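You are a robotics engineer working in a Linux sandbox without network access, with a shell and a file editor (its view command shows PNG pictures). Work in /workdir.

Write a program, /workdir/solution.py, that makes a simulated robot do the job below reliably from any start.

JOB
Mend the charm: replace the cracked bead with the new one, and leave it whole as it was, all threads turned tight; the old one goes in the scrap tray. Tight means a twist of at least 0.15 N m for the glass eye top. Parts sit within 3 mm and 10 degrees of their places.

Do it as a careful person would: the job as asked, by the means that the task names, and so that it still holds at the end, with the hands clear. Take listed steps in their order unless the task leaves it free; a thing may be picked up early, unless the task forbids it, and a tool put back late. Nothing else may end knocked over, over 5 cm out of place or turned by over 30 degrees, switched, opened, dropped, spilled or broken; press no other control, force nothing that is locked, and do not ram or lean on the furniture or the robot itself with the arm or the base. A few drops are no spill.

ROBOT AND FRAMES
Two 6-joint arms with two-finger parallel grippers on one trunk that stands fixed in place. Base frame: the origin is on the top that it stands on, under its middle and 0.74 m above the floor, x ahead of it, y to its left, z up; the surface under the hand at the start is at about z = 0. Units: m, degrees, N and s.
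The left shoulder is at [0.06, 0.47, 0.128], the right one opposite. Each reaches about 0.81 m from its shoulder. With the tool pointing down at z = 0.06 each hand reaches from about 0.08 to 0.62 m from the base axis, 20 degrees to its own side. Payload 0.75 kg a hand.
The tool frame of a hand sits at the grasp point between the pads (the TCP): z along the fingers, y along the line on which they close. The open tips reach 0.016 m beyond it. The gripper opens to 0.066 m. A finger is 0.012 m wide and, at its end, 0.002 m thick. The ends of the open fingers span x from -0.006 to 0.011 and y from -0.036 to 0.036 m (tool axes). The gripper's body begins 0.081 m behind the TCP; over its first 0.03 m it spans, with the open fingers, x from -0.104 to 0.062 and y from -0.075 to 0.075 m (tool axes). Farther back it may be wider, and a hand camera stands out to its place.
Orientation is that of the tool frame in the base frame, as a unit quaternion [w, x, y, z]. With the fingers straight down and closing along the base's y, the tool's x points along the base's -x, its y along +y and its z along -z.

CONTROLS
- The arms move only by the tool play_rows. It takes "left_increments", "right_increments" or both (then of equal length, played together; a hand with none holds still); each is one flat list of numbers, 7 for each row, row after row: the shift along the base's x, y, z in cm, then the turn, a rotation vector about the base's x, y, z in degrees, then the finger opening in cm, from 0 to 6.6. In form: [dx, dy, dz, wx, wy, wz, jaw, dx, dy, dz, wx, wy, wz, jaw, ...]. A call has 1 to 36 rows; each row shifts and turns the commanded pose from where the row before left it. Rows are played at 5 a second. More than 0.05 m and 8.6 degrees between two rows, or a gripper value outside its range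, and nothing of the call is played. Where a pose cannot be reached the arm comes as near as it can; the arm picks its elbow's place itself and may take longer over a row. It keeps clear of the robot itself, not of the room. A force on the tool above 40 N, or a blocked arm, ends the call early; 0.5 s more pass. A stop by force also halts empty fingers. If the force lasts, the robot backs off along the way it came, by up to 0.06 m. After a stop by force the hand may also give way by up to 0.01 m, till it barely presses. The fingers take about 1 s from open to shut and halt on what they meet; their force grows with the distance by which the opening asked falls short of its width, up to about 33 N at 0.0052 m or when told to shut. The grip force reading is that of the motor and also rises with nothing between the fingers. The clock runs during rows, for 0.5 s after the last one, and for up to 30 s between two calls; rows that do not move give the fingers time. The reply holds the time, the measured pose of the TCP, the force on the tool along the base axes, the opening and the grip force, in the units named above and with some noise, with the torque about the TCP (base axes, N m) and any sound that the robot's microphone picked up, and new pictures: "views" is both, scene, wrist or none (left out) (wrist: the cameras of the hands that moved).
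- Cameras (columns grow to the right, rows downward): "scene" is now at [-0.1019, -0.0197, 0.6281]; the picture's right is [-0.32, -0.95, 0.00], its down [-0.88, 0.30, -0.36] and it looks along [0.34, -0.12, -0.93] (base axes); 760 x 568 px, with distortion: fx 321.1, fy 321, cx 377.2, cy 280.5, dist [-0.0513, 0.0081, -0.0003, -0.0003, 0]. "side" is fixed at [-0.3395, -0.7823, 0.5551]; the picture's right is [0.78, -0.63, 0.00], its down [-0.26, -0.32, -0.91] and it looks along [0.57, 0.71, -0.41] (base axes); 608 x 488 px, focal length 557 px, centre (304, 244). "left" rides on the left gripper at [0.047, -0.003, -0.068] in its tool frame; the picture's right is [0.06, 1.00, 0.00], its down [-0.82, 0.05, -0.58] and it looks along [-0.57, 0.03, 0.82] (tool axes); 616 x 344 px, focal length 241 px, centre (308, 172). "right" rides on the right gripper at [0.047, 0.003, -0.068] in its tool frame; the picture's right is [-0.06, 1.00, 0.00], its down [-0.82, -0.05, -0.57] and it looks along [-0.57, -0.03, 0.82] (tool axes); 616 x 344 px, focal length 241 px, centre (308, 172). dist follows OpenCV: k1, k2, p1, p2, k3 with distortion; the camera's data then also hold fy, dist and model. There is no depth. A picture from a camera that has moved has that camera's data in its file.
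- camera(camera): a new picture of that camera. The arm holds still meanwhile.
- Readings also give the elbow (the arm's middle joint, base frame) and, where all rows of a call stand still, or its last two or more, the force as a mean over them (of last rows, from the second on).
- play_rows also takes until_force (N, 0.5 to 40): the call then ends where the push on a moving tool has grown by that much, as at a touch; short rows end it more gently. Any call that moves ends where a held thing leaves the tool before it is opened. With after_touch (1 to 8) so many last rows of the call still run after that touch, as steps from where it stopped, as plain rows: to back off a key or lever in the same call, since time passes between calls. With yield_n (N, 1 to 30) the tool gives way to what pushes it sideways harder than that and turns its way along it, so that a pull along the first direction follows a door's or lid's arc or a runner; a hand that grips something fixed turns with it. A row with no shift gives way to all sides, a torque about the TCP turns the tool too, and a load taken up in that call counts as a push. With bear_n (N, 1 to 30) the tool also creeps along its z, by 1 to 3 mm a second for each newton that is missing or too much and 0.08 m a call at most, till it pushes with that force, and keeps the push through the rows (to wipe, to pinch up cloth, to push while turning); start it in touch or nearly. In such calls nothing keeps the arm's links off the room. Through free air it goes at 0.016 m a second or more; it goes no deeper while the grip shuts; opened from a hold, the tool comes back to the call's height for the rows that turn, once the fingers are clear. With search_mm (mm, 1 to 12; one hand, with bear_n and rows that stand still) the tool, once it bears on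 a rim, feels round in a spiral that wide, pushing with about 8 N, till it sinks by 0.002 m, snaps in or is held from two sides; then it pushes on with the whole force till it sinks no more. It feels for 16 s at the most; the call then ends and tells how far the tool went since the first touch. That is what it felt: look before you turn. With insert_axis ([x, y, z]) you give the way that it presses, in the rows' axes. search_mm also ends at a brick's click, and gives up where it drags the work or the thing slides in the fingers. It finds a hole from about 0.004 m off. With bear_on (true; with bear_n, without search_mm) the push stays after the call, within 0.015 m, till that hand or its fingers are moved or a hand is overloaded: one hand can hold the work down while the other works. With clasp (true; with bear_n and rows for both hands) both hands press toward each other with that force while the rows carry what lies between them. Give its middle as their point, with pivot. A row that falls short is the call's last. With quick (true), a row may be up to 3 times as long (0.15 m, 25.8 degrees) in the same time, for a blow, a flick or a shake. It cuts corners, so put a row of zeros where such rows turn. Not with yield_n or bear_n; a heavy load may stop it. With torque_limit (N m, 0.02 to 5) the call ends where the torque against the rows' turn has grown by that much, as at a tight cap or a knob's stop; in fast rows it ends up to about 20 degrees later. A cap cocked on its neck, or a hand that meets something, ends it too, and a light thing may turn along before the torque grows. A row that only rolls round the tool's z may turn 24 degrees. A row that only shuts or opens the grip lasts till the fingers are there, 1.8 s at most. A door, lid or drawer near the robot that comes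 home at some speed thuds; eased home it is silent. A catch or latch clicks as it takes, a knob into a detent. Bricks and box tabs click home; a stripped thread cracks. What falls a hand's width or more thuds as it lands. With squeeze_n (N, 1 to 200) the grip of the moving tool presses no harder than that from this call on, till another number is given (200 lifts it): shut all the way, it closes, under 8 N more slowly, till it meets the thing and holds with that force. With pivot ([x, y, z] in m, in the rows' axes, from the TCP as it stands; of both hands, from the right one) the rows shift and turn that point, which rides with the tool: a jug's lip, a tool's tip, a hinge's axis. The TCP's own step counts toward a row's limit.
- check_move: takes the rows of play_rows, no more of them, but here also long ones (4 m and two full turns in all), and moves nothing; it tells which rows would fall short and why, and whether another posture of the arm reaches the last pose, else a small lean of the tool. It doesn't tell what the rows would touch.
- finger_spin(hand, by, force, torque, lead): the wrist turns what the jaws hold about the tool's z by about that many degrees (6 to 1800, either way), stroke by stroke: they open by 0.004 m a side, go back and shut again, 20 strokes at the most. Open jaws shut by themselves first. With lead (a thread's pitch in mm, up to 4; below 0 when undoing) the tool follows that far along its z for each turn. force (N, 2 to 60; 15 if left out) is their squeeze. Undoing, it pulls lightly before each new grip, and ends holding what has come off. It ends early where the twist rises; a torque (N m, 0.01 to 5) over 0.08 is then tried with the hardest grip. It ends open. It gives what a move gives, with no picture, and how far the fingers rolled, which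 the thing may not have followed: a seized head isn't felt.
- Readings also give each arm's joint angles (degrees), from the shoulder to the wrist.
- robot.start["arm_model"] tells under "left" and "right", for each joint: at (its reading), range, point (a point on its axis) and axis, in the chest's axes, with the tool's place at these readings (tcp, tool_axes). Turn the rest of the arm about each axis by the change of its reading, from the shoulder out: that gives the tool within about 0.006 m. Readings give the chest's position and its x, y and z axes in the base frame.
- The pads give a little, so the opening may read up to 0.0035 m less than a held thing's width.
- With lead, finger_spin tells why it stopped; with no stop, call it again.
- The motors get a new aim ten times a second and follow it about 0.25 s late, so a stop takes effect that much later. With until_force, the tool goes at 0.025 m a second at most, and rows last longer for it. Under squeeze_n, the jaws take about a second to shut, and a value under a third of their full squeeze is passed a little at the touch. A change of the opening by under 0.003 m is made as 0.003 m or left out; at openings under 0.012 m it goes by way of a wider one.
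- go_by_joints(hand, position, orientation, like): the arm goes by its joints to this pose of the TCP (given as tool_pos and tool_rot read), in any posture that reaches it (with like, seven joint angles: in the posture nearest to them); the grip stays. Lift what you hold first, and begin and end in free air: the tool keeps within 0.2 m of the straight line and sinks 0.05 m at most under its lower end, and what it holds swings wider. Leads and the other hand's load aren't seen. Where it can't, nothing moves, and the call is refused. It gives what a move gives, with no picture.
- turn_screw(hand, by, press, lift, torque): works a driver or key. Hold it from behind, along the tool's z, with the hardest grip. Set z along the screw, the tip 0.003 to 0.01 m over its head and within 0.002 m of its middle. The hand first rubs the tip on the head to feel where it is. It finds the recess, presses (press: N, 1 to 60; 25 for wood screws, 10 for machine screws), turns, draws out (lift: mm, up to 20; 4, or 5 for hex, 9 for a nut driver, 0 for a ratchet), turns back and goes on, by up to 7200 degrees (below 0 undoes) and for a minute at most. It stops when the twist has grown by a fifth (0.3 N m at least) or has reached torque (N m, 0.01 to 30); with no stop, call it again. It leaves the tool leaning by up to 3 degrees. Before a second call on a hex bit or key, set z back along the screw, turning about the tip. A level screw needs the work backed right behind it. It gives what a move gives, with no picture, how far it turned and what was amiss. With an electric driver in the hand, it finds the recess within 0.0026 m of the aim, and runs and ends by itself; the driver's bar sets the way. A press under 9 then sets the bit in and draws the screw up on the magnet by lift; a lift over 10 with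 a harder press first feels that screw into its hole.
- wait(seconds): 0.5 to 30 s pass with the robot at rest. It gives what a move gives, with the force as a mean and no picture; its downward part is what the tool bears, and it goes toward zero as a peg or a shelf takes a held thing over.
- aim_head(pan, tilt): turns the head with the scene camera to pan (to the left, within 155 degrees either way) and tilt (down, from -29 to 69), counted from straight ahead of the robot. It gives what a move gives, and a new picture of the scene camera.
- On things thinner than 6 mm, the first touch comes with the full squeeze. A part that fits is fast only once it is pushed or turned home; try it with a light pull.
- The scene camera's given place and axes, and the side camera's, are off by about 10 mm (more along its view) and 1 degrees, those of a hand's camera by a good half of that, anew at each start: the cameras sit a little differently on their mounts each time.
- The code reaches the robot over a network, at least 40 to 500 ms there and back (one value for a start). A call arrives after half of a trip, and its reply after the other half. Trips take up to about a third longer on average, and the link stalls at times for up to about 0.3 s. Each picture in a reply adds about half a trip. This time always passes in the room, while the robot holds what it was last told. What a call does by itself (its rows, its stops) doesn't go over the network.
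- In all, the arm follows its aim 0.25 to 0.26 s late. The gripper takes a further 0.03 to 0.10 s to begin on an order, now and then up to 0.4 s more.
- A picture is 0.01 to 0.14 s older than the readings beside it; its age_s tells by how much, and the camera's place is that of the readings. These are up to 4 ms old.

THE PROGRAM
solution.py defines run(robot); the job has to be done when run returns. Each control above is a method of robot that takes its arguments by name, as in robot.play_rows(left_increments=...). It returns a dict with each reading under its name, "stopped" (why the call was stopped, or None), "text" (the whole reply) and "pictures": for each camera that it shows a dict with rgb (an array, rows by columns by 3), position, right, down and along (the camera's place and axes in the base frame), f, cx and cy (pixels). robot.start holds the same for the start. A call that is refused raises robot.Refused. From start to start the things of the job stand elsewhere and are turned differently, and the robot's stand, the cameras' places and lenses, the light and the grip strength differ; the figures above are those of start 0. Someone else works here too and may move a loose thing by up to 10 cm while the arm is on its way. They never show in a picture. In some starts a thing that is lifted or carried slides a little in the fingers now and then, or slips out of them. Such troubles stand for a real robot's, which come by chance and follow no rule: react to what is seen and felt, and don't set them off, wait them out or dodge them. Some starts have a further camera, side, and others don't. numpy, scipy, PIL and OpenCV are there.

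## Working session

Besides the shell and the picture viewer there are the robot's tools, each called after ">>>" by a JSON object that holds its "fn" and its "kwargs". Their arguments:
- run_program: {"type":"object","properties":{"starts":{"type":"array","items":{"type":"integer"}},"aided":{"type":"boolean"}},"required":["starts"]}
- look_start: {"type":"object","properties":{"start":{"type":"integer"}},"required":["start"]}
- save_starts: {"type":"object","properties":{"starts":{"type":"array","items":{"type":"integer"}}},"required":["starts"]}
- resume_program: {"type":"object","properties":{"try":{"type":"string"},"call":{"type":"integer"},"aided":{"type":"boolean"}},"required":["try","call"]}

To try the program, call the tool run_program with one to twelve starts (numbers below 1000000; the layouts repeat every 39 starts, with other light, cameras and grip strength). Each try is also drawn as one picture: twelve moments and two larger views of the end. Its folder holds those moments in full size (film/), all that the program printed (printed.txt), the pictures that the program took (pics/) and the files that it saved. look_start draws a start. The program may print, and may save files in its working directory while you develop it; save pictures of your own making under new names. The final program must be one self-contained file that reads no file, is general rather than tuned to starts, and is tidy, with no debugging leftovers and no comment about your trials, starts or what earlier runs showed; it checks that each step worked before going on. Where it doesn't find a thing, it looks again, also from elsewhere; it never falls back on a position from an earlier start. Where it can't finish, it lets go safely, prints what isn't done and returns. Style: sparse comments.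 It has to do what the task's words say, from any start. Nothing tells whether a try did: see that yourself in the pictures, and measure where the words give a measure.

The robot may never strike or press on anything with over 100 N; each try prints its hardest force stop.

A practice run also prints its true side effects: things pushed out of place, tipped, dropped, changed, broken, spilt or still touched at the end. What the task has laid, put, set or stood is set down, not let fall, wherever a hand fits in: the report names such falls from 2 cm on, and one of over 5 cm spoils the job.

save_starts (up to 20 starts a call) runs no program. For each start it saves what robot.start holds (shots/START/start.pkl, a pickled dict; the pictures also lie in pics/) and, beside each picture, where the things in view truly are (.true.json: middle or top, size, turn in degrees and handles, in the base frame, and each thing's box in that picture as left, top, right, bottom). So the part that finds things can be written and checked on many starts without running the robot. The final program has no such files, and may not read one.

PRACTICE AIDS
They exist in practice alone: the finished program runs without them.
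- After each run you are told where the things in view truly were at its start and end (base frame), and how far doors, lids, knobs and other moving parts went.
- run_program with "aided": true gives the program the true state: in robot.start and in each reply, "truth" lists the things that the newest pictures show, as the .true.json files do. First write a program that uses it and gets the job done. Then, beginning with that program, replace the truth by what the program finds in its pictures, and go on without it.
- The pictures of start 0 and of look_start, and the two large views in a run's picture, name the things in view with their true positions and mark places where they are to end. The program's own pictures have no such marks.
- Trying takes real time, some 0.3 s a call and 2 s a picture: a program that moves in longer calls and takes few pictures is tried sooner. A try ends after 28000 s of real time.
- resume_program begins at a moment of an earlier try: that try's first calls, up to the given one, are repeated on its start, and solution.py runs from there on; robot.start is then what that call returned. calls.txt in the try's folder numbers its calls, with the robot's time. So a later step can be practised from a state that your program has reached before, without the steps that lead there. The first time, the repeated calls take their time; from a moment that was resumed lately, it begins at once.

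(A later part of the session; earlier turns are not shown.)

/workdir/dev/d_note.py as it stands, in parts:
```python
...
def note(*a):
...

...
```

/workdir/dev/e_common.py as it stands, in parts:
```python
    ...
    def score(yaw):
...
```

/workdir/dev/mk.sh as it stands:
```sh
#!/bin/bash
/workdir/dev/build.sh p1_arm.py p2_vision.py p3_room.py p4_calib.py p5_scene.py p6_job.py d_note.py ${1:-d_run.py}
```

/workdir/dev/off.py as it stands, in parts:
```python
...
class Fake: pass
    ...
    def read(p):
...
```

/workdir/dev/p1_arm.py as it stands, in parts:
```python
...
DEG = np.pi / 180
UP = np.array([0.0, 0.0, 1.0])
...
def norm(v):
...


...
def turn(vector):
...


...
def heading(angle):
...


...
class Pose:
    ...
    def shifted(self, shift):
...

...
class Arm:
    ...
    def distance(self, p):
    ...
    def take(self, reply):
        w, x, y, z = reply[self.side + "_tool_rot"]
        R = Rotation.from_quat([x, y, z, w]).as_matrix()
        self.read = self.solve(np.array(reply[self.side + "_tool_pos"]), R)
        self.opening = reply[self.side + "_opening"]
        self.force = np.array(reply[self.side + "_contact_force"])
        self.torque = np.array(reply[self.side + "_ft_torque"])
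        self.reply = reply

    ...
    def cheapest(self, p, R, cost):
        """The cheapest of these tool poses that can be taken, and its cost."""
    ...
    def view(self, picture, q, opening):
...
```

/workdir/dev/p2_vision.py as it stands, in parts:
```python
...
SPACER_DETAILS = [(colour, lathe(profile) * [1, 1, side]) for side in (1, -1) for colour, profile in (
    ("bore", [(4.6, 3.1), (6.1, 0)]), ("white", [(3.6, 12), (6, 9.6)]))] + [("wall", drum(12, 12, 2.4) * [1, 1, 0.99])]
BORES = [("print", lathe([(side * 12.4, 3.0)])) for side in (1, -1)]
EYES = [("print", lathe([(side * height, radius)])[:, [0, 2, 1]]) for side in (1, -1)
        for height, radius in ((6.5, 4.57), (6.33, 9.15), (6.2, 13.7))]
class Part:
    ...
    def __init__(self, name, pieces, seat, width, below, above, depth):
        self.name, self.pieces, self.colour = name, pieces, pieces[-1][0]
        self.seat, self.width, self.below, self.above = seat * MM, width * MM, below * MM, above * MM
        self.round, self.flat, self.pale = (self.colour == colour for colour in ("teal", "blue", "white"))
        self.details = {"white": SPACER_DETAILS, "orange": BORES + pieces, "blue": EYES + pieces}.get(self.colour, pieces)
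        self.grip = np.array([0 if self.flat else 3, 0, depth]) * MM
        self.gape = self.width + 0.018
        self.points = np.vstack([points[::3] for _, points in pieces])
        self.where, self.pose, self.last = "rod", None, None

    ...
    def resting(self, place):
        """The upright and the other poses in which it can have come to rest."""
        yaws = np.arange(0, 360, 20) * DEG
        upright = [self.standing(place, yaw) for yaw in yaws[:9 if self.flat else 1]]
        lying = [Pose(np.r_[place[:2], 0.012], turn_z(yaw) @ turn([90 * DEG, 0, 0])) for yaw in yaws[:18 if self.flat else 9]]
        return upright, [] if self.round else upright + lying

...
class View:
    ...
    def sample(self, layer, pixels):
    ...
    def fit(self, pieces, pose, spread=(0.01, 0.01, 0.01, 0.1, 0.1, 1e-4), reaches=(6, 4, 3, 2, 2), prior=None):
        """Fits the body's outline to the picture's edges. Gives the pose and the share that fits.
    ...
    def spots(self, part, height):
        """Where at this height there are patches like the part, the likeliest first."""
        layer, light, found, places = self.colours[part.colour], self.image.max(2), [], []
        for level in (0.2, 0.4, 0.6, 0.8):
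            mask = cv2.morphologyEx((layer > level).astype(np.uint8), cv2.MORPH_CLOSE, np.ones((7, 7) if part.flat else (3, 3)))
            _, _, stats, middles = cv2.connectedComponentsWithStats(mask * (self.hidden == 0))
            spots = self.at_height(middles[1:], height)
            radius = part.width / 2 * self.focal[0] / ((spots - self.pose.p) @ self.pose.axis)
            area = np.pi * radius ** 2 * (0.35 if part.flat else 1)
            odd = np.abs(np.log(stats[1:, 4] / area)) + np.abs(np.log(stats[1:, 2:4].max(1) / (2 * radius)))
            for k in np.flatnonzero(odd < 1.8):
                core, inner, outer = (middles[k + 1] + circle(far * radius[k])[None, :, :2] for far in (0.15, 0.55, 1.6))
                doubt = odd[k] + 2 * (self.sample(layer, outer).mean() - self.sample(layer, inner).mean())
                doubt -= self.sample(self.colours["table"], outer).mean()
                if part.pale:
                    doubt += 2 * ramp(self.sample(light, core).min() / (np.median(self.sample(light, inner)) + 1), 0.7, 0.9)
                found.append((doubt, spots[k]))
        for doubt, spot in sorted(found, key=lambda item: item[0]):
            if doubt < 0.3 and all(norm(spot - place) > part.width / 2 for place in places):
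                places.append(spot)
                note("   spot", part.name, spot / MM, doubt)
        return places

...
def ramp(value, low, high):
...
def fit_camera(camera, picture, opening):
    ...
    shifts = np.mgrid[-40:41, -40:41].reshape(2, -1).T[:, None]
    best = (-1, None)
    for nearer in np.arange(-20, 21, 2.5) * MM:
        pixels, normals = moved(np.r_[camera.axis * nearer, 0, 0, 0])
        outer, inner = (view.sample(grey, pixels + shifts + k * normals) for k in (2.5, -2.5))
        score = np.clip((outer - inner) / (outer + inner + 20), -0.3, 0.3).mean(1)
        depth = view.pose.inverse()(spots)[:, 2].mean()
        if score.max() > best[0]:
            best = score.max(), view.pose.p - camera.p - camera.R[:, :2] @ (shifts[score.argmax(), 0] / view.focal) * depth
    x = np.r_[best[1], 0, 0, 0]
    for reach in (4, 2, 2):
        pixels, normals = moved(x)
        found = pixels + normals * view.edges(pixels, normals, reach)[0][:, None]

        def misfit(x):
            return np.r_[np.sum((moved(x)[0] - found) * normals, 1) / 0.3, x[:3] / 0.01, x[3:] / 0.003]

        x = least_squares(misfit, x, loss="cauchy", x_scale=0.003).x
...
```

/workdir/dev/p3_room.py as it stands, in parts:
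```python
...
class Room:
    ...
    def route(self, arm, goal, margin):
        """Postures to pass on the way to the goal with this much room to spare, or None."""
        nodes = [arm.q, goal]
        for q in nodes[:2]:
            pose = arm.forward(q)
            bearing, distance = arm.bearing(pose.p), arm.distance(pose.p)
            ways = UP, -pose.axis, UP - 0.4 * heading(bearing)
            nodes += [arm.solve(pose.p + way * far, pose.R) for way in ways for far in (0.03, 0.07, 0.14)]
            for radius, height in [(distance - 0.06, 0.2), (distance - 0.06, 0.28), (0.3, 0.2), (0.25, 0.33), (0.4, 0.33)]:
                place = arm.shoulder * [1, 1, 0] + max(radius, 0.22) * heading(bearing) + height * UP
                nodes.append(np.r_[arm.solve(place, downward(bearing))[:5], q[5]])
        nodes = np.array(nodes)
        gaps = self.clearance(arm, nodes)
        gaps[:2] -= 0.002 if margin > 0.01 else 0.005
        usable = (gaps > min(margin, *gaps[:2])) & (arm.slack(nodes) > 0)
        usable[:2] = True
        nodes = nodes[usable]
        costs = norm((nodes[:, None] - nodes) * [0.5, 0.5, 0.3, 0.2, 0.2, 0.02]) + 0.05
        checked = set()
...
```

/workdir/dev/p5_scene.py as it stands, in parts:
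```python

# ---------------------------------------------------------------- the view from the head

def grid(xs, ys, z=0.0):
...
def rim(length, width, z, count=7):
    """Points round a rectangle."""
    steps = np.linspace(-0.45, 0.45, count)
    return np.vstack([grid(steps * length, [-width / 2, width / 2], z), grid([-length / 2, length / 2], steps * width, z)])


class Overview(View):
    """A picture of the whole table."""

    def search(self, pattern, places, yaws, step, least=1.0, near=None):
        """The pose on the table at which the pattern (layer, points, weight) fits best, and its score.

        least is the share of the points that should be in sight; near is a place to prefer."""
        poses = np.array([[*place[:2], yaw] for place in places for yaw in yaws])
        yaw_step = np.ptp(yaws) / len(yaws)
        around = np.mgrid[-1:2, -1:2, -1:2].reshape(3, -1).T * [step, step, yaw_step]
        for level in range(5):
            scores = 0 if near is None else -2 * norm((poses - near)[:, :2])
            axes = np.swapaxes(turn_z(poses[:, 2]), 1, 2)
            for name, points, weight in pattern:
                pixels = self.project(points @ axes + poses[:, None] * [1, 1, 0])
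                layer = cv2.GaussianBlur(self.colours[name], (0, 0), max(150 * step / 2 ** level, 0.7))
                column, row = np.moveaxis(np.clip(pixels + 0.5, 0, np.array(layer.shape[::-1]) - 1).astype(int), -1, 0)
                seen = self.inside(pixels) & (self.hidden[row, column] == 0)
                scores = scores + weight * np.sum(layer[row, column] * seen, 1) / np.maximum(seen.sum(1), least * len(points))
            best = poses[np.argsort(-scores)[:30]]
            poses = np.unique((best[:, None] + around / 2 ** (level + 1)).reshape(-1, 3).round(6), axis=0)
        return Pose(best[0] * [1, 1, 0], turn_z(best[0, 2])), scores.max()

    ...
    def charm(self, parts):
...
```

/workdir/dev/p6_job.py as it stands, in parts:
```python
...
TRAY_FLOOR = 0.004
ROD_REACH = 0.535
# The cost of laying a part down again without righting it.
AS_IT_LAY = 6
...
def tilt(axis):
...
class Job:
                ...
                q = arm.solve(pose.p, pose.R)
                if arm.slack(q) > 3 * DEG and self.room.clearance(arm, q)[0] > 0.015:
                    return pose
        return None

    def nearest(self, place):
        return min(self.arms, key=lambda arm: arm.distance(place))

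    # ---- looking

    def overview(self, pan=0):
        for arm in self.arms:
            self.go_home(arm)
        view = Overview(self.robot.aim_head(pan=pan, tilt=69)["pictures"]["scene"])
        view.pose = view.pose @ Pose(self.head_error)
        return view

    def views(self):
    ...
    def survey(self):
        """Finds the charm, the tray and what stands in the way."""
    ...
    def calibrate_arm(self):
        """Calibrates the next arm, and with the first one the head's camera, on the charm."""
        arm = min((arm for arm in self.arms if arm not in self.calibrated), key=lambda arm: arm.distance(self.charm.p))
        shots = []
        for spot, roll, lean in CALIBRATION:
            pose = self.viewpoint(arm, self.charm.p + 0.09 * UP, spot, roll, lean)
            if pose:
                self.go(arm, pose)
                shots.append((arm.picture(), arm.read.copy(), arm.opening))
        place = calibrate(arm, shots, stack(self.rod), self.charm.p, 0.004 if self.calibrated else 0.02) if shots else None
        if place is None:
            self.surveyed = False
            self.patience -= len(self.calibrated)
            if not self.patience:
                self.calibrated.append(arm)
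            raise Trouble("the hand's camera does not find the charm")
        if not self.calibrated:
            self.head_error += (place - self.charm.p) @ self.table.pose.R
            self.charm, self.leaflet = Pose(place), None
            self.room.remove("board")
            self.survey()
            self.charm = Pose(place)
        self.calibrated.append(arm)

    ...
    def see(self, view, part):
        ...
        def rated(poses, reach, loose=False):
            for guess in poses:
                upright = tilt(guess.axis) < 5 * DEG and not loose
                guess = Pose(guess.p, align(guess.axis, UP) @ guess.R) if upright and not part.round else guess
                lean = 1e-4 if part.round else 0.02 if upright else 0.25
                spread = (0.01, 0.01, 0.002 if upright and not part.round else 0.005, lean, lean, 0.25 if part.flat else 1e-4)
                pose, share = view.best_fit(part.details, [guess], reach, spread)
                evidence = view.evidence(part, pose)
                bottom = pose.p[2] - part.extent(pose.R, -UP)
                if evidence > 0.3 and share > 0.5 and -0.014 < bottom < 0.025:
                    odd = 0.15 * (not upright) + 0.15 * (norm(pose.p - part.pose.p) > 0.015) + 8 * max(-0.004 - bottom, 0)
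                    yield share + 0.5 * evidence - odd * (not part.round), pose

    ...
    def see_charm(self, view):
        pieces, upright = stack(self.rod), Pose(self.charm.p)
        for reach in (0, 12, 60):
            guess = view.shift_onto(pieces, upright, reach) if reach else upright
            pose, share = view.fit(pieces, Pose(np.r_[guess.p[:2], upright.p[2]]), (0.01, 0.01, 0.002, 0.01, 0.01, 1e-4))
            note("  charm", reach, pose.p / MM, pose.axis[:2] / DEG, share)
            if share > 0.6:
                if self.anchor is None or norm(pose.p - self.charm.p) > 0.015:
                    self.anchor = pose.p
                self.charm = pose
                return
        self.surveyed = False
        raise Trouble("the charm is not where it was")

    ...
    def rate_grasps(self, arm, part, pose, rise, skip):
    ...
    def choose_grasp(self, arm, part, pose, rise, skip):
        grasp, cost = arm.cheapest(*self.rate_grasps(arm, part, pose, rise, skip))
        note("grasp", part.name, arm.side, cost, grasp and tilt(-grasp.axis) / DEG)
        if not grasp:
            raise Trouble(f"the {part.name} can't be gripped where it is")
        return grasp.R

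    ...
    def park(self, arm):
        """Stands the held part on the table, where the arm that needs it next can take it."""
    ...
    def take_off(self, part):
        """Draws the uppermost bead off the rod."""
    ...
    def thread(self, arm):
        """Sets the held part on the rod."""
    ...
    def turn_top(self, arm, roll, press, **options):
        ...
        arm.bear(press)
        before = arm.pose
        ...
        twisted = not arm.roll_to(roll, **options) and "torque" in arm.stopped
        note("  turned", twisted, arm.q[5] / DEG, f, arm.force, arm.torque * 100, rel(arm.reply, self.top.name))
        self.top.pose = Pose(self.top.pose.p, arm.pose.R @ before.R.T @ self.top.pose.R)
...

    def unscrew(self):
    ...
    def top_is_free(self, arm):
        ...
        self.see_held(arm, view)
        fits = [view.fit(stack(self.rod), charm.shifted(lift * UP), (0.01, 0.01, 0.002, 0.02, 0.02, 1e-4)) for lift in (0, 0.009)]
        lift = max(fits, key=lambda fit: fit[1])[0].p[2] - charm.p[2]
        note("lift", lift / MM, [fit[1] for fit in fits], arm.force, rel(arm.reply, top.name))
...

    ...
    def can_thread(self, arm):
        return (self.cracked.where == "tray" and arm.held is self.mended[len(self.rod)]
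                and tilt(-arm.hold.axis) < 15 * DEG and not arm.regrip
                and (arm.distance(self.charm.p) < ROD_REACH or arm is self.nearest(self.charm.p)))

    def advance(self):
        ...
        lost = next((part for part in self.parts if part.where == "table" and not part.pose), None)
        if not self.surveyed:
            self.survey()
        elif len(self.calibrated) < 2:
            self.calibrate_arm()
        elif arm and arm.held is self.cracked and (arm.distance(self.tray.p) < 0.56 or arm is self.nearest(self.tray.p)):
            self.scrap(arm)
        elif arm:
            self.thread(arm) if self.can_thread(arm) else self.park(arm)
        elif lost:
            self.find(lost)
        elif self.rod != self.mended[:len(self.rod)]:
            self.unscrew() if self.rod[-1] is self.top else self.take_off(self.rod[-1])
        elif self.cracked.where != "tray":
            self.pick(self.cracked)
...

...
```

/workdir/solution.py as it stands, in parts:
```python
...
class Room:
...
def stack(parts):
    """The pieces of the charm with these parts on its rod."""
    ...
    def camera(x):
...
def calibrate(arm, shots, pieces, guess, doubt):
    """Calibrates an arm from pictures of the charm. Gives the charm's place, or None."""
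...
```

```bash
cd /workdir/dev; python3 - <<'E'
def sub(f,*pairs):
    s=open(f).read()
    for a,b in pairs:
        assert s.count(a)==1,(f,a,s.count(a))
        s=s.replace(a,b)
    open(f,'w').write(s)
sub('p1_arm.py',('''        self.torque = np.array(reply[self.side + "_ft_torque"])\n''',''))
sub('p2_vision.py',
('''        self.details = {"white": SPACER_DETAILS, "orange": BORES + pieces, "blue": EYES + pieces}.get(self.colour, pieces)
''','''        details = {"white": SPACER_DETAILS, "orange": BORES + pieces, "blue": EYES + pieces}
        self.details = details.get(self.colour, pieces)
'''),
('''turn([90 * DEG, 0, 0])) for yaw in yaws[:18 if self.flat else 9]]''','''turn([90 * DEG, 0, 0]))
                 for yaw in yaws[:18 if self.flat else 9]]'''),
('''        for level in (0.2, 0.4, 0.6, 0.8):
            mask = cv2.morphologyEx((layer > level).astype(np.uint8), cv2.MORPH_CLOSE, np.ones((7, 7) if part.flat else (3, 3)))
''','''        kernel = np.ones((7, 7) if part.flat else (3, 3))
        for level in (0.2, 0.4, 0.6, 0.8):
            mask = cv2.morphologyEx((layer > level).astype(np.uint8), cv2.MORPH_CLOSE, kernel)
'''),
('''[None, :, :2] for far in (0.15, 0.55, 1.6))''','''[None, :, :2]
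                                      for far in (0.15, 0.55, 1.6))'''),
('''                    doubt += 2 * ramp(self.sample(light, core).min() / (np.median(self.sample(light, inner)) + 1), 0.7, 0.9)
''','''                    bore = self.sample(light, core).min() / (np.median(self.sample(light, inner)) + 1)
                    doubt += 2 * ramp(bore, 0.7, 0.9)
'''),
('''            best = score.max(), view.pose.p - camera.p - camera.R[:, :2] @ (shifts[score.argmax(), 0] / view.focal) * depth
''','''            across = camera.R[:, :2] @ (shifts[score.argmax(), 0] / view.focal) * depth
            best = score.max(), view.pose.p - camera.p - across
'''))
sub('p3_room.py',
('''            for radius, height in [(distance - 0.06, 0.2), (distance - 0.06, 0.28), (0.3, 0.2), (0.25, 0.33), (0.4, 0.33)]:
                place = arm.shoulder * [1, 1, 0] + max(radius, 0.22) * heading(bearing) + height * UP
''','''            nearer = max(distance - 0.06, 0.22)
            for radius, height in [(nearer, 0.2), (nearer, 0.28), (0.3, 0.2), (0.25, 0.33), (0.4, 0.33)]:
                place = arm.shoulder * [1, 1, 0] + radius * heading(bearing) + height * UP
'''))
sub('p5_scene.py',
('''grid(steps * length, [-width / 2, width / 2], z), grid(''','''grid(steps * length, [-width / 2, width / 2], z),
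                      grid('''),
('''                scores = scores + weight * np.sum(layer[row, column] * seen, 1) / np.maximum(seen.sum(1), least * len(points))
''','''                count = np.maximum(seen.sum(1), least * len(points))
                scores = scores + weight * np.sum(layer[row, column] * seen, 1) / count
'''),
('the view from the head','finding the large things'),
('"""A picture of the whole table."""','"""A picture in which the things on the table are sought."""'))
sub('p6_job.py',
('''        place = calibrate(arm, shots, stack(self.rod), self.charm.p, 0.004 if self.calibrated else 0.02) if shots else None
''','''        doubt = 0.004 if self.calibrated else 0.02
        place = calibrate(arm, shots, stack(self.rod), self.charm.p, doubt) if shots else None
'''),
('''                spread = (0.01, 0.01, 0.002 if upright and not part.round else 0.005, lean, lean, 0.25 if part.flat else 1e-4)
''','''                rise = 0.002 if upright and not part.round else 0.005
                spread = (0.01, 0.01, rise, lean, lean, 0.25 if part.flat else 1e-4)
'''),
('''                    odd = 0.15 * (not upright) + 0.15 * (norm(pose.p - part.pose.p) > 0.015) + 8 * max(-0.004 - bottom, 0)
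''','''                    moved = norm(pose.p - part.pose.p) > 0.015
                    odd = 0.15 * (not upright) + 0.15 * moved + 8 * max(-0.004 - bottom, 0)
'''),
('''            pose, share = view.fit(pieces, Pose(np.r_[guess.p[:2], upright.p[2]]), (0.01, 0.01, 0.002, 0.01, 0.01, 1e-4))
''','''            guess = Pose(np.r_[guess.p[:2], upright.p[2]])
            pose, share = view.fit(pieces, guess, (0.01, 0.01, 0.002, 0.01, 0.01, 1e-4))
'''),
('''        fits = [view.fit(stack(self.rod), charm.shifted(lift * UP), (0.01, 0.01, 0.002, 0.02, 0.02, 1e-4)) for lift in (0, 0.009)]
''','''        spread = (0.01, 0.01, 0.002, 0.02, 0.02, 1e-4)
        fits = [view.fit(stack(self.rod), charm.shifted(lift * UP), spread) for lift in (0, 0.009)]
'''),
('''        elif arm and arm.held is self.cracked and (arm.distance(self.tray.p) < 0.56 or arm is self.nearest(self.tray.p)):
''','''        elif arm and arm.held is self.cracked and self.serves(arm, self.tray.p, TRAY_REACH):
'''),
('''                and tilt(-arm.hold.axis) < 15 * DEG and not arm.regrip
                and (arm.distance(self.charm.p) < ROD_REACH or arm is self.nearest(self.charm.p)))
''','''                and tilt(-arm.hold.axis) < 15 * DEG and not arm.regrip and self.serves(arm, self.charm.p, ROD_REACH))
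'''),
('''    # ---- looking
''','''    def serves(self, arm, place, reach):
        return arm.distance(place) < reach or arm is self.nearest(place)

    # ---- looking
'''),
('ROD_REACH = 0.535\n','ROD_REACH, TRAY_REACH = 0.535, 0.56\n'),
('''        grasp, cost = arm.cheapest(*self.rate_grasps(arm, part, pose, rise, skip))
        note("grasp", part.name, arm.side, cost, grasp''','''        grasp, _ = arm.cheapest(*self.rate_grasps(arm, part, pose, rise, skip))
        note("grasp", part.name, arm.side, _, grasp'''),
('arm.force, arm.torque * 100,','arm.force, np.array(arm.reply[arm.side + "_ft_torque"]) * 100,'),
('''        elif arm:
            self.thread(arm) if self.can_thread(arm) else self.park(arm)
''','''        elif arm and self.can_thread(arm):
            self.thread(arm)
        elif arm:
            self.park(arm)
'''),
('''        elif self.rod != self.mended[:len(self.rod)]:
            self.unscrew() if self.rod[-1] is self.top else self.take_off(self.rod[-1])
''','''        elif amiss and self.rod[-1] is self.top:
            self.unscrew()
        elif amiss:
            self.take_off(self.rod[-1])
'''),
('''        if not self.surveyed:
            self.survey()
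        elif len''','''        amiss = self.rod != self.mended[:len(self.rod)]
        if not self.surveyed:
            self.survey()
        elif len'''))
E
python3 final.py; cd ..; python3 -c "import solution"; grep -n "#" solution.py | grep -v "# ----"
```

```text
[]
once: ['__call__', '__matmul__']
attrs never read: set()
undefined: {'trouble'}
1902 lines
377:# Convex pieces of a finger at y > 0, with the jaws shut.
389:# The spacer's wall has the table's shade, so its caps and its bore are looked for too.
781:# Balls (x, y, z, radius) that fill a finger, and the rest of the hand.
1013:# How far past whole turns the top goes till it is tight.
1015:# The twist (N m) at which the top counts as seated, and the turn that is added then.
1017:# With this push the foot does not turn along on the table.
1021:# The cost of laying a part down again without righting it.
1027:# Where the charm's middle is in the tool's frame (mm), the hand's roll and its least lean (degrees).
```

>>> {"fn": "run_program", "kwargs": {"starts": [124,126,128,129,130,131,133,135,136,140,143,144]}}

```text
start 124: the program ran to its end; ended at 756 s after 544 calls; force stops 0; side effects: none; picture: runs/034_start124/film.png
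truly, at the start (base frame, m): charm foot middle [0.176, -0.03, 0.074], turned -112.0 degrees; amethyst bead middle [0.176, -0.03, 0.044], turned -112.0 degrees; brass spacer middle [0.176, -0.03, 0.065], turned -112.0 degrees; new bead middle [0.022, -0.257, 0.015], turned -104.0 degrees; white spacer middle [0.176, -0.03, 0.106], turned -112.0 degrees; carnelian bead middle [0.176, -0.03, 0.125], turned -112.0 degrees; glass eye top middle [0.176, -0.03, 0.167], turned -112.0 degrees; cracked bead middle [0.176, -0.03, 0.085], turned -112.0 degrees; scrap tray top [0.142, 0.174, 0.004], turned -110.0 degrees; leaflet middle [0.397, -0.057, 0.133], turned -90.0 degrees; scrap tray middle [0.142, 0.174, 0.013], turned -110.0 degrees; bead peg board middle [-0.051, -0.163, 0.011], turned -94.0 degrees
truly, at the end (base frame, m): charm foot middle [0.176, -0.035, 0.074], turned -109.0 degrees; amethyst bead middle [0.176, -0.035, 0.044], turned -110.0 degrees; brass spacer middle [0.176, -0.035, 0.065], turned -110.0 degrees; new bead middle [0.176, -0.035, 0.085], turned -174.0 degrees; white spacer middle [0.176, -0.035, 0.106], turned -111.0 degrees; carnelian bead middle [0.176, -0.036, 0.125], turned 53.0 degrees; glass eye top middle [0.176, -0.035, 0.167], turned -102.0 degrees; cracked bead middle [0.142, 0.179, 0.019], turned -109.0 degrees; scrap tray top [0.142, 0.174, 0.004], turned -110.0 degrees; sealed bead pot middle [0.41, 0.45, 0.039], turned -90.0 degrees; sealed bead pot middle [0.4, -0.54, 0.039], turned -90.0 degrees; sealed bead pot middle [0.42, -0.45, 0.039], turned -90.0 degrees; sealed bead pot middle [0.41, -0.79, 0.039], turned -90.0 degrees
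Trouble: something is in the way at the new bead.
The charm is mended, and the cracked bead lies in the scrap tray.

start 126: the program ran to its end; ended at 851 s after 581 calls; force stops 0; side effects: none; picture: runs/034_start126/film.png
truly, at the start (base frame, m): charm foot middle [0.117, 0.007, 0.074], turned -83.0 degrees; amethyst bead middle [0.117, 0.007, 0.044], turned -83.0 degrees; brass spacer middle [0.117, 0.007, 0.065], turned -83.0 degrees; new bead middle [0.261, -0.112, 0.015], turned 46.0 degrees; white spacer middle [0.117, 0.007, 0.106], turned -83.0 degrees; carnelian bead middle [0.117, 0.007, 0.125], turned -83.0 degrees; glass eye top middle [0.117, 0.007, 0.167], turned -83.0 degrees; cracked bead middle [0.117, 0.007, 0.085], turned -83.0 degrees; scrap tray top [0.133, 0.165, 0.004], turned -110.0 degrees; leaflet middle [0.439, -0.144, 0.133], turned -97.0 degrees; scrap tray middle [0.133, 0.165, 0.013], turned -110.0 degrees; bead peg board middle [0.066, -0.207, 0.011], turned -125.0 degrees; sealed bead pot middle [0.51, 0.45, 0.039], turned -90.0 degrees
truly, at the end (base frame, m): charm foot middle [0.122, 0.014, 0.074], turned -75.0 degrees; amethyst bead middle [0.122, 0.014, 0.044], turned -75.0 degrees; brass spacer middle [0.122, 0.014, 0.065], turned -76.0 degrees; new bead middle [0.123, 0.014, 0.085], turned 57.0 degrees; white spacer middle [0.123, 0.014, 0.106], turned 174.0 degrees; carnelian bead middle [0.123, 0.014, 0.125], turned -80.0 degrees; glass eye top middle [0.122, 0.014, 0.167], turned -81.0 degrees; cracked bead middle [0.135, 0.169, 0.019], turned -35.0 degrees; scrap tray top [0.133, 0.165, 0.004], turned -110.0 degrees; sealed bead pot middle [0.51, 0.45, 0.039], turned -90.0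 degrees; sealed bead pot middle [0.5, -0.54, 0.039], turned -90.0 degrees; sealed bead pot middle [0.52, -0.45, 0.039], turned -90.0 degrees; leaflet middle [0.439, -0.144, 0.133], turned -97.0 degrees
The charm is mended, and the cracked bead lies in the scrap tray.

start 128: the program ran to its end; ended at 931 s after 531 calls; force stops 0; side effects: none; picture: runs/034_start128/film.png
truly, at the start (base frame, m): charm foot middle [0.191, -0.035, 0.074], turned -118.0 degrees; amethyst bead middle [0.191, -0.035, 0.044], turned -118.0 degrees; brass spacer middle [0.191, -0.035, 0.065], turned -118.0 degrees; new bead middle [0.189, -0.266, 0.027], turned -170.0 degrees; white spacer middle [0.191, -0.035, 0.106], turned -118.0 degrees; carnelian bead middle [0.191, -0.035, 0.125], turned -118.0 degrees; glass eye top middle [0.191, -0.035, 0.167], turned -118.0 degrees; cracked bead middle [0.191, -0.035, 0.085], turned -118.0 degrees; scrap tray top [0.134, 0.136, 0.004], turned -108.0 degrees; leaflet middle [0.375, 0.064, 0.133], turned -93.0 degrees; scrap tray middle [0.134, 0.136, 0.013], turned -108.0 degrees; bead peg board middle [0.144, -0.242, 0.011], turned -107.0 degrees
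truly, at the end (base frame, m): charm foot middle [0.188, -0.037, 0.074], turned -120.0 degrees; amethyst bead middle [0.188, -0.037, 0.043], turned -120.0 degrees; brass spacer middle [0.188, -0.037, 0.065], turned -120.0 degrees; new bead middle [0.187, -0.038, 0.085], turned -152.0 degrees; white spacer middle [0.187, -0.037, 0.106], turned -117.0 degrees; carnelian bead middle [0.187, -0.038, 0.125], turned -118.0 degrees; glass eye top middle [0.188, -0.037, 0.167], turned -121.0 degrees; cracked bead middle [0.136, 0.137, 0.019], turned -117.0 degrees; scrap tray top [0.134, 0.136, 0.004], turned -108.0 degrees; sealed bead pot middle [0.51, 0.45, 0.039], turned -90.0 degrees; sealed bead pot middle [0.5, -0.54, 0.039], turned -90.0 degrees; sealed bead pot middle [0.52, -0.45, 0.039], turned -90.0 degrees; bead peg board middle [0.149, -0.244, 0.011], turned -107.0 degrees
The charm is mended, and the cracked bead lies in the scrap tray.

start 129: the program ran to its end; ended at 810 s after 571 calls; force stops 1, the hardest at 46 N; side effects: wj charm cracked was dropped, not set down; picture: runs/034_start129/film.png
truly, at the start (base frame, m): charm foot middle [0.199, 0.032, 0.074], turned -62.0 degrees; amethyst bead middle [0.199, 0.032, 0.044], turned -62.0 degrees; brass spacer middle [0.199, 0.032, 0.065], turned -62.0 degrees; new bead middle [-0.016, -0.302, 0.015], turned -126.0 degrees; white spacer middle [0.199, 0.032, 0.106], turned -62.0 degrees; carnelian bead middle [0.199, 0.032, 0.125], turned -62.0 degrees; glass eye top middle [0.199, 0.032, 0.167], turned -62.0 degrees; cracked bead middle [0.199, 0.032, 0.085], turned -62.0 degrees; scrap tray top [0.064, 0.166, 0.004], turned -88.0 degrees; sealed bead pot middle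 [0.45, -0.49, 0.039], turned -90.0 degrees; sealed bead pot middle [0.47, -0.4, 0.039], turned -90.0 degrees; leaflet middle [0.386, -0.08, 0.133], turned -92.0 degrees; scrap tray middle [0.064, 0.166, 0.013], turned -88.0 degrees; sealed bead pot middle [0.46, -0.74, 0.039], turned -90.0 degrees; sealed bead pot middle [0.46, 0.5, 0.039], turned -90.0 degrees
truly, at the end (base frame, m): charm foot middle [0.198, 0.041, 0.074], turned -62.0 degrees; amethyst bead middle [0.198, 0.041, 0.044], turned -62.0 degrees; brass spacer middle [0.198, 0.041, 0.065], turned -63.0 degrees; new bead middle [0.198, 0.041, 0.085], turned -26.0 degrees; white spacer middle [0.198, 0.041, 0.106], turned -68.0 degrees; carnelian bead middle [0.198, 0.041, 0.125], turned -66.0 degrees; glass eye top middle [0.198, 0.041, 0.167], turned -61.0 degrees; cracked bead middle [0.036, 0.142, 0.019], turned -72.0 degrees; scrap tray top [0.062, 0.166, 0.004], turned -89.0 degrees; sealed bead pot middle [0.45, -0.49, 0.039], turned -90.0 degrees; sealed bead pot middle [0.46, 0.5, 0.039], turned -90.0 degrees; sealed bead pot middle [0.47, -0.4, 0.039], turned -90.0 degrees; sealed bead pot middle [0.46, -0.74, 0.039], turned -90.0 degrees
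Trouble: the cracked bead has slipped out of the fingers.
Trouble: something is in the way at the new bead.
The charm is mended, and the cracked bead lies in the scrap tray.

start 130: the program ran to its end; ended at 737 s after 540 calls; force stops 0; side effects: none; picture: runs/034_start130/film.png
truly, at the start (base frame, m): charm foot middle [0.147, -0.022, 0.074], turned -65.0 degrees; amethyst bead middle [0.147, -0.022, 0.044], turned -65.0 degrees; brass spacer middle [0.147, -0.022, 0.065], turned -65.0 degrees; new bead middle [0.145, -0.184, 0.027], turned -151.0 degrees; white spacer middle [0.147, -0.022, 0.106], turned -65.0 degrees; carnelian bead middle [0.147, -0.022, 0.125], turned -65.0 degrees; glass eye top middle [0.147, -0.022, 0.167], turned -65.0 degrees; cracked bead middle [0.147, -0.022, 0.085], turned -65.0 degrees; scrap tray top [0.155, 0.198, 0.004], turned -74.0 degrees; leaflet middle [0.384, 0.015, 0.133], turned -85.0 degrees; scrap tray middle [0.155, 0.198, 0.013], turned -74.0 degrees; bead peg board middle [0.145, -0.21, 0.011], turned -83.0 degrees
truly, at the end (base frame, m): charm foot middle [0.145, -0.027, 0.074], turned -60.0 degrees; amethyst bead middle [0.145, -0.027, 0.043], turned -60.0 degrees; brass spacer middle [0.145, -0.027, 0.065], turned -60.0 degrees; new bead middle [0.145, -0.027, 0.085], turned -150.0 degrees; white spacer middle [0.145, -0.027, 0.106], turned -68.0 degrees; carnelian bead middle [0.145, -0.026, 0.125], turned 105.0 degrees; glass eye top middle [0.145, -0.027, 0.167], turned -71.0 degrees; cracked bead middle [0.159, 0.203, 0.019], turned -48.0 degrees; scrap tray top [0.155, 0.198, 0.004], turned -74.0 degrees; sealed bead pot middle [0.51, 0.45, 0.039], turned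 -90.0 degrees; sealed bead pot middle [0.5, -0.54, 0.039], turned -90.0 degrees; sealed bead pot middle [0.52, -0.45, 0.039], turned -90.0 degrees; scrap tray middle [0.155, 0.198, 0.013], turned -74.0 degrees; bead peg board middle [0.145, -0.21, 0.011], turned -83.0 degrees
Trouble: the carnelian bead has moved.
The charm is mended, and the cracked bead lies in the scrap tray.

start 131: the program ran to its end; ended at 781 s after 568 calls; force stops 0; side effects: none; picture: runs/034_start131/film.png
truly, at the start (base frame, m): charm foot middle [0.138, -0.033, 0.074], turned -140.0 degrees; amethyst bead middle [0.138, -0.033, 0.044], turned -140.0 degrees; brass spacer middle [0.138, -0.033, 0.065], turned -140.0 degrees; new bead middle [0.075, -0.269, 0.027], turned -145.0 degrees; white spacer middle [0.138, -0.033, 0.106], turned -140.0 degrees; carnelian bead middle [0.138, -0.033, 0.125], turned -140.0 degrees; glass eye top middle [0.138, -0.033, 0.167], turned -140.0 degrees; cracked bead middle [0.138, -0.033, 0.085], turned -140.0 degrees; scrap tray top [0.138, 0.127, 0.004], turned -126.0 degrees; leaflet middle [0.422, 0.067, 0.133], turned -100.0 degrees; bead peg board middle [0.142, -0.225, 0.011], turned -129.0 degrees; scrap tray middle [0.138, 0.127, 0.013], turned -126.0 degrees
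truly, at the end (base frame, m): charm foot middle [0.137, -0.039, 0.074], turned -134.0 degrees; amethyst bead middle [0.137, -0.039, 0.044], turned -134.0 degrees; brass spacer middle [0.137, -0.039, 0.065], turned -134.0 degrees; new bead middle [0.137, -0.039, 0.085], turned -146.0 degrees; white spacer middle [0.137, -0.039, 0.106], turned -130.0 degrees; carnelian bead middle [0.137, -0.039, 0.125], turned -87.0 degrees; glass eye top middle [0.137, -0.039, 0.167], turned -142.0 degrees; cracked bead middle [0.139, 0.129, 0.019], turned -133.0 degrees; scrap tray top [0.138, 0.127, 0.004], turned -126.0 degrees; sealed bead pot middle [0.51, 0.45, 0.039], turned -90.0 degrees; sealed bead pot middle [0.5, -0.54, 0.039], turned -90.0 degrees; sealed bead pot middle [0.52, -0.45, 0.039], turned -90.0 degrees; bead peg board middle [0.142, -0.225, 0.011], turned -129.0 degrees
The charm is mended, and the cracked bead lies in the scrap tray.

start 133: the program ran to its end; ended at 830 s after 660 calls; force stops 0; side effects: none; picture: runs/034_start133/film.png
truly, at the start (base frame, m): charm foot middle [0.227, 0.043, 0.074], turned -86.0 degrees; amethyst bead middle [0.227, 0.043, 0.044], turned -86.0 degrees; brass spacer middle [0.227, 0.043, 0.065], turned -86.0 degrees; new bead middle [0.155, -0.047, 0.015], turned -12.0 degrees; white spacer middle [0.227, 0.043, 0.106], turned -86.0 degrees; carnelian bead middle [0.227, 0.043, 0.125], turned -86.0 degrees; glass eye top middle [0.227, 0.043, 0.167], turned -86.0 degrees; cracked bead middle [0.227, 0.043, 0.085], turned -86.0 degrees; scrap tray top [0.09, 0.183, 0.004], turned -89.0 degrees; leaflet middle [0.425, 0.131, 0.133], turned -98.0 degrees; sealed bead pot middle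 [0.5, -0.49, 0.039], turned -90.0 degrees; sealed bead pot middle [0.52, -0.4, 0.039], turned -90.0 degrees; scrap tray middle [0.09, 0.183, 0.013], turned -89.0 degrees; sealed bead pot middle [0.51, 0.5, 0.039], turned -90.0 degrees; sealed bead pot middle [0.51, -0.74, 0.039], turned -90.0 degrees
truly, at the end (base frame, m): charm foot middle [0.221, 0.05, 0.074], turned -91.0 degrees; amethyst bead middle [0.221, 0.05, 0.043], turned -91.0 degrees; brass spacer middle [0.221, 0.05, 0.065], turned -91.0 degrees; new bead middle [0.221, 0.049, 0.085], turned 5.0 degrees; white spacer middle [0.221, 0.05, 0.106], turned -162.0 degrees; carnelian bead middle [0.221, 0.049, 0.125], turned -104.0 degrees; glass eye top middle [0.221, 0.05, 0.167], turned -101.0 degrees; cracked bead middle [0.093, 0.187, 0.019], turned -95.0 degrees; scrap tray top [0.09, 0.183, 0.004], turned -89.0 degrees; sealed bead pot middle [0.5, -0.49, 0.039], turned -90.0 degrees; sealed bead pot middle [0.51, 0.5, 0.039], turned -90.0 degrees; sealed bead pot middle [0.52, -0.4, 0.039], turned -90.0 degrees; leaflet middle [0.425, 0.131, 0.133], turned -98.0 degrees
Trouble: the white spacer does not go on the rod.
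The charm is mended, and the cracked bead lies in the scrap tray.

start 135: the program ran to its end; ended at 931 s after 575 calls; force stops 0; side effects: none; picture: runs/034_start135/film.png
truly, at the start (base frame, m): charm foot middle [0.177, -0.034, 0.074], turned -16.0 degrees; amethyst bead middle [0.177, -0.034, 0.044], turned -16.0 degrees; brass spacer middle [0.177, -0.034, 0.065], turned -16.0 degrees; new bead middle [0.161, -0.181, 0.027], turned 14.0 degrees; white spacer middle [0.177, -0.034, 0.106], turned -16.0 degrees; carnelian bead middle [0.177, -0.034, 0.125], turned -16.0 degrees; glass eye top middle [0.177, -0.034, 0.167], turned -16.0 degrees; cracked bead middle [0.177, -0.034, 0.085], turned -16.0 degrees; scrap tray top [0.137, 0.159, 0.004], turned -87.0 degrees; leaflet middle [0.403, -0.105, 0.133], turned -82.0 degrees; scrap tray middle [0.137, 0.159, 0.013], turned -87.0 degrees; bead peg board middle [0.105, -0.254, 0.011], turned -87.0 degrees
truly, at the end (base frame, m): charm foot middle [0.175, -0.044, 0.074], turned -21.0 degrees; amethyst bead middle [0.175, -0.044, 0.044], turned -21.0 degrees; brass spacer middle [0.175, -0.044, 0.065], turned -21.0 degrees; new bead middle [0.175, -0.045, 0.085], turned 16.0 degrees; white spacer middle [0.175, -0.044, 0.106], turned -5.0 degrees; carnelian bead middle [0.175, -0.045, 0.125], turned 162.0 degrees; glass eye top middle [0.175, -0.044, 0.167], turned -17.0 degrees; cracked bead middle [0.141, 0.162, 0.019], turned -5.0 degrees; scrap tray top [0.137, 0.159, 0.004], turned -87.0 degrees; sealed bead pot middle [0.46, 0.4, 0.039], turned -90.0 degrees; sealed bead pot middle [0.47, -0.5, 0.039], turned -90.0 degrees; sealed bead pot middle [0.45, -0.59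, 0.039], turned -90.0 degrees; bead peg board middle [0.105, -0.254, 0.011], turned -87.0 degrees
Trouble: the carnelian bead has slipped out of the fingers.
The charm is mended, and the cracked bead lies in the scrap tray.

start 136: the program ran to its end; ended at 807 s after 573 calls; force stops 0; side effects: none; picture: runs/034_start136/film.png
truly, at the start (base frame, m): charm foot middle [0.199, 0.061, 0.074], turned -90.0 degrees; amethyst bead middle [0.199, 0.061, 0.044], turned -90.0 degrees; brass spacer middle [0.199, 0.061, 0.065], turned -90.0 degrees; new bead middle [0.123, -0.034, 0.015], turned -41.0 degrees; white spacer middle [0.199, 0.061, 0.106], turned -90.0 degrees; carnelian bead middle [0.199, 0.061, 0.125], turned -90.0 degrees; glass eye top middle [0.199, 0.061, 0.167], turned -90.0 degrees; cracked bead middle [0.199, 0.061, 0.085], turned -90.0 degrees; scrap tray top [0.021, 0.167, 0.004], turned -70.0 degrees; sealed bead pot middle [0.45, -0.49, 0.039], turned -90.0 degrees; sealed bead pot middle [0.47, -0.4, 0.039], turned -90.0 degrees; sealed bead pot middle [0.46, 0.5, 0.039], turned -90.0 degrees; sealed bead pot middle [0.46, -0.74, 0.039], turned -90.0 degrees; bead peg board middle [0.137, -0.2, 0.011], turned -105.0 degrees
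truly, at the end (base frame, m): charm foot middle [0.204, 0.064, 0.074], turned -95.0 degrees; amethyst bead middle [0.204, 0.064, 0.044], turned -95.0 degrees; brass spacer middle [0.204, 0.064, 0.065], turned -95.0 degrees; new bead middle [0.204, 0.065, 0.085], turned -56.0 degrees; white spacer middle [0.204, 0.065, 0.106], turned -111.0 degrees; carnelian bead middle [0.204, 0.065, 0.125], turned -3.0 degrees; glass eye top middle [0.204, 0.064, 0.167], turned -96.0 degrees; cracked bead middle [0.024, 0.171, 0.019], turned -74.0 degrees; scrap tray top [0.021, 0.167, 0.004], turned -70.0 degrees; sealed bead pot middle [0.45, -0.49, 0.039], turned -90.0 degrees; sealed bead pot middle [0.46, 0.5, 0.039], turned -90.0 degrees; sealed bead pot middle [0.47, -0.4, 0.039], turned -90.0 degrees; sealed bead pot middle [0.46, -0.74, 0.039], turned -90.0 degrees; bead peg board middle [0.137, -0.2, 0.011], turned -105.0 degrees
The charm is mended, and the cracked bead lies in the scrap tray.

start 140: the program ran to its end; ended at 805 s after 591 calls; force stops 0; side effects: none; picture: runs/034_start140/film.png
truly, at the start (base frame, m): charm foot middle [0.127, 0.012, 0.074], turned -63.0 degrees; amethyst bead middle [0.127, 0.012, 0.044], turned -63.0 degrees; brass spacer middle [0.127, 0.012, 0.065], turned -63.0 degrees; new bead middle [0.268, -0.232, 0.015], turned 5.0 degrees; white spacer middle [0.127, 0.012, 0.106], turned -63.0 degrees; carnelian bead middle [0.127, 0.012, 0.125], turned -63.0 degrees; glass eye top middle [0.127, 0.012, 0.167], turned -63.0 degrees; cracked bead middle [0.127, 0.012, 0.085], turned -63.0 degrees; scrap tray top [0.192, 0.189, 0.004], turned -55.0 degrees; scrap tray middle [0.192, 0.189, 0.013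], turned -55.0 degrees; sealed bead pot middle [0.5, -0.54, 0.039], turned -90.0 degrees; sealed bead pot middle [0.52, -0.45, 0.039], turned -90.0 degrees; sealed bead pot middle [0.51, 0.45, 0.039], turned -90.0 degrees; leaflet middle [0.436, -0.023, 0.133], turned -91.0 degrees; bead peg board middle [0.188, -0.228, 0.011], turned -85.0 degrees
truly, at the end (base frame, m): charm foot middle [0.125, 0.022, 0.074], turned -64.0 degrees; amethyst bead middle [0.125, 0.022, 0.044], turned -64.0 degrees; brass spacer middle [0.125, 0.022, 0.065], turned -64.0 degrees; new bead middle [0.125, 0.022, 0.085], turned -86.0 degrees; white spacer middle [0.126, 0.023, 0.106], turned -5.0 degrees; carnelian bead middle [0.126, 0.023, 0.125], turned 173.0 degrees; glass eye top middle [0.125, 0.022, 0.167], turned -64.0 degrees; cracked bead middle [0.195, 0.19, 0.019], turned -71.0 degrees; scrap tray top [0.192, 0.189, 0.004], turned -55.0 degrees; sealed bead pot middle [0.51, 0.45, 0.039], turned -90.0 degrees; sealed bead pot middle [0.5, -0.54, 0.039], turned -90.0 degrees; sealed bead pot middle [0.52, -0.45, 0.039], turned -90.0 degrees; bead peg board middle [0.188, -0.228, 0.011], turned -85.0 degrees; scrap tray middle [0.192, 0.189, 0.013], turned -55.0 degrees
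Trouble: the carnelian bead has slipped out of the fingers.
The charm is mended, and the cracked bead lies in the scrap tray.

start 143: the program ran to its end; ended at 964 s after 688 calls; force stops 0; side effects: none; picture: runs/034_start143/film.png
truly, at the start (base frame, m): charm foot middle [0.141, -0.024, 0.074], turned -105.0 degrees; amethyst bead middle [0.141, -0.024, 0.044], turned -105.0 degrees; brass spacer middle [0.141, -0.024, 0.065], turned -105.0 degrees; new bead middle [0.215, -0.138, 0.015], turned -30.0 degrees; white spacer middle [0.141, -0.024, 0.106], turned -105.0 degrees; carnelian bead middle [0.141, -0.024, 0.125], turned -105.0 degrees; glass eye top middle [0.141, -0.024, 0.167], turned -105.0 degrees; cracked bead middle [0.141, -0.024, 0.085], turned -105.0 degrees; scrap tray top [0.088, 0.146, 0.004], turned -66.0 degrees; leaflet middle [0.393, -0.017, 0.133], turned -97.0 degrees; scrap tray middle [0.088, 0.146, 0.013], turned -66.0 degrees; bead peg board middle [0.03, -0.223, 0.011], turned -111.0 degrees; sealed bead pot middle [0.46, 0.4, 0.039], turned -90.0 degrees
truly, at the end (base frame, m): charm foot middle [0.139, -0.039, 0.074], turned -102.0 degrees; amethyst bead middle [0.139, -0.039, 0.044], turned -102.0 degrees; brass spacer middle [0.139, -0.039, 0.065], turned -102.0 degrees; new bead middle [0.139, -0.039, 0.085], turned 8.0 degrees; white spacer middle [0.138, -0.039, 0.106], turned -117.0 degrees; carnelian bead middle [0.138, -0.039, 0.125], turned -103.0 degrees; glass eye top middle [0.139, -0.039, 0.167], turned -102.0 degrees; cracked bead middle [0.083, 0.148, 0.019], turned -112.0 degrees; scrap tray top [0.088, 0.146, 0.004], turned -66.0 degrees; sealed bead pot middle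 [0.46, 0.4, 0.039], turned -90.0 degrees; sealed bead pot middle [0.47, -0.5, 0.039], turned -90.0 degrees; sealed bead pot middle [0.45, -0.59, 0.039], turned -90.0 degrees
The charm is mended, and the cracked bead lies in the scrap tray.

start 144: the program ran to its end; ended at 920 s after 660 calls; force stops 0; side effects: none; picture: runs/034_start144/film.png
truly, at the start (base frame, m): charm foot middle [0.274, 0.018, 0.074], turned -87.0 degrees; amethyst bead middle [0.274, 0.018, 0.044], turned -87.0 degrees; brass spacer middle [0.274, 0.018, 0.065], turned -87.0 degrees; new bead middle [0.192, -0.097, 0.015], turned -66.0 degrees; white spacer middle [0.274, 0.018, 0.106], turned -87.0 degrees; carnelian bead middle [0.274, 0.018, 0.125], turned -87.0 degrees; glass eye top middle [0.274, 0.018, 0.167], turned -87.0 degrees; cracked bead middle [0.274, 0.018, 0.085], turned -87.0 degrees; scrap tray top [0.136, 0.061, 0.004], turned -95.0 degrees; leaflet middle [0.459, -0.005, 0.133], turned -83.0 degrees; scrap tray middle [0.136, 0.061, 0.013], turned -95.0 degrees; bead peg board middle [0.129, -0.253, 0.011], turned -51.0 degrees
truly, at the end (base frame, m): charm foot middle [0.267, 0.022, 0.074], turned -87.0 degrees; amethyst bead middle [0.267, 0.022, 0.044], turned -87.0 degrees; brass spacer middle [0.267, 0.022, 0.065], turned -87.0 degrees; new bead middle [0.267, 0.022, 0.085], turned -87.0 degrees; white spacer middle [0.267, 0.022, 0.106], turned -89.0 degrees; carnelian bead middle [0.267, 0.022, 0.125], turned 19.0 degrees; glass eye top middle [0.267, 0.022, 0.167], turned -94.0 degrees; cracked bead middle [0.138, 0.063, 0.019], turned 0.0 degrees; scrap tray top [0.136, 0.061, 0.004], turned -95.0 degrees;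 sealed bead pot middle [0.51, 0.45, 0.039], turned -90.0 degrees; sealed bead pot middle [0.5, -0.54, 0.039], turned -90.0 degrees; sealed bead pot middle [0.52, -0.45, 0.039], turned -90.0 degrees; bead peg board middle [0.129, -0.253, 0.011], turned -51.0 degrees
Trouble: the carnelian bead has moved.
Trouble: the carnelian bead has moved.
The charm is mended, and the cracked bead lies in the scrap tray.
```

```bash
cd /workdir/runs; ls 034_start129 | head; ls 034_start129/pics | grep png | tr '\n' ' ' | cut -c1-2500; echo; cat 034_start129/printed.txt; grep -v "play_rows$" 034_start129/calls.txt | tr '\n' ';' | cut -c1-1800; echo; grep -v "play_rows$" 034_start124/calls.txt | tr '\n' ';' | cut -c1-1500
```

```text
calls.txt
film
film.png
pics
printed.txt
solution.py
000_left.png 000_right.png 000_scene.png 000_side.png 008_scene.png 010_left.png 013_left.png 016_left.png 019_left.png 021_left.png 024_scene.png 027_right.png 029_right.png 032_right.png 035_right.png 037_right.png 040_scene.png 044_left.png 045_left.png 048_left.png 050_left.png 060_left.png 071_left.png 080_left.png 088_left.png 099_left.png 107_left.png 116_left.png 127_left.png 136_left.png 146_left.png 154_left.png 163_left.png 170_left.png 176_left.png 186_left.png 192_left.png 194_left.png 199_left.png 204_left.png 216_left.png 221_left.png 223_left.png 229_left.png 233_left.png 245_left.png 250_left.png 253_left.png 258_left.png 267_scene.png 269_left.png 273_right.png 277_right.png 280_right.png 285_right.png 287_right.png 290_right.png 293_right.png 298_right.png 306_right.png 316_right.png 322_left.png 324_left.png 328_left.png 330_left.png 336_left.png 340_left.png 342_left.png 344_left.png 366_left.png 369_left.png 372_left.png 374_left.png 379_left.png 382_left.png 384_left.png 386_left.png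 388_left.png 390_left.png 396_left.png 398_left.png 405_left.png 407_left.png 427_left.png 433_left.png 437_left.png 439_left.png 442_left.png 445_left.png 447_left.png 449_left.png 472_left.png 476_left.png 479_left.png 481_left.png 487_left.png 490_left.png 492_left.png 494_left.png 496_left.png 498_left.png 500_left.png 502_left.png 516_left.png 525_left.png 532_left.png 540_left.png 548_left.png 555_left.png 562_left.png 570_left.png 579_left.png 588_left.png 597_left.png 606_left.png 612_left.png 620_left.png 623_left.png 

Trouble: the cracked bead has slipped out of the fingers.
Trouble: something is in the way at the new bead.
The charm is mended, and the cracked bead lies in the scrap tray.
1 0.8 s go_by_joints;4 5.4 s go_by_joints;7 8.3 s aim_head;19 35.8 s aim_head;31 64.3 s aim_head;143 220.6 s check_move;145 224.5 s go_by_joints;148 227.1 s check_move;158 238.3 s check_move;169 252.7 s check_move;173 258.1 s check_move;185 271.0 s check_move;196 288.3 s check_move;200 292.7 s check_move;212 305.6 s check_move;225 329.6 s wait;228 334.6 s go_by_joints;230 339.5 s aim_head;240 359.5 s check_move;245 368.8 s go_by_joints;250 373.8 s check_move;260 388.2 s check_move;261 388.4 s check_move;264 398.1 s go_by_joints;267 401.0 s check_move;284 428.7 s check_move;327 479.3 s check_move;385 544.2 s go_by_joints;388 546.3 s check_move;430 593.5 s check_move;566 800.4 s go_by_joints;

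1 0.8 s go_by_joints;4 6.3 s go_by_joints;7 12.4 s aim_head;19 39.1 s aim_head;31 67.0 s aim_head;149 224.4 s check_move;151 226.3 s go_by_joints;154 231.2 s check_move;167 244.7 s check_move;178 258.8 s check_move;182 266.5 s check_move;198 288.3 s check_move;209 304.6 s check_move;213 309.0 s check_move;223 320.2 s check_move;238 350.1 s check_move;255 374.9 s check_move;260 383.1 s go_by_joints;265 387.0 s check_move;308 437.6 s check_move;349 481.5 s check_move;361 505.0 s go_by_joints;401 543.3 s check_move;539 742.0 s go_by_joints;
```

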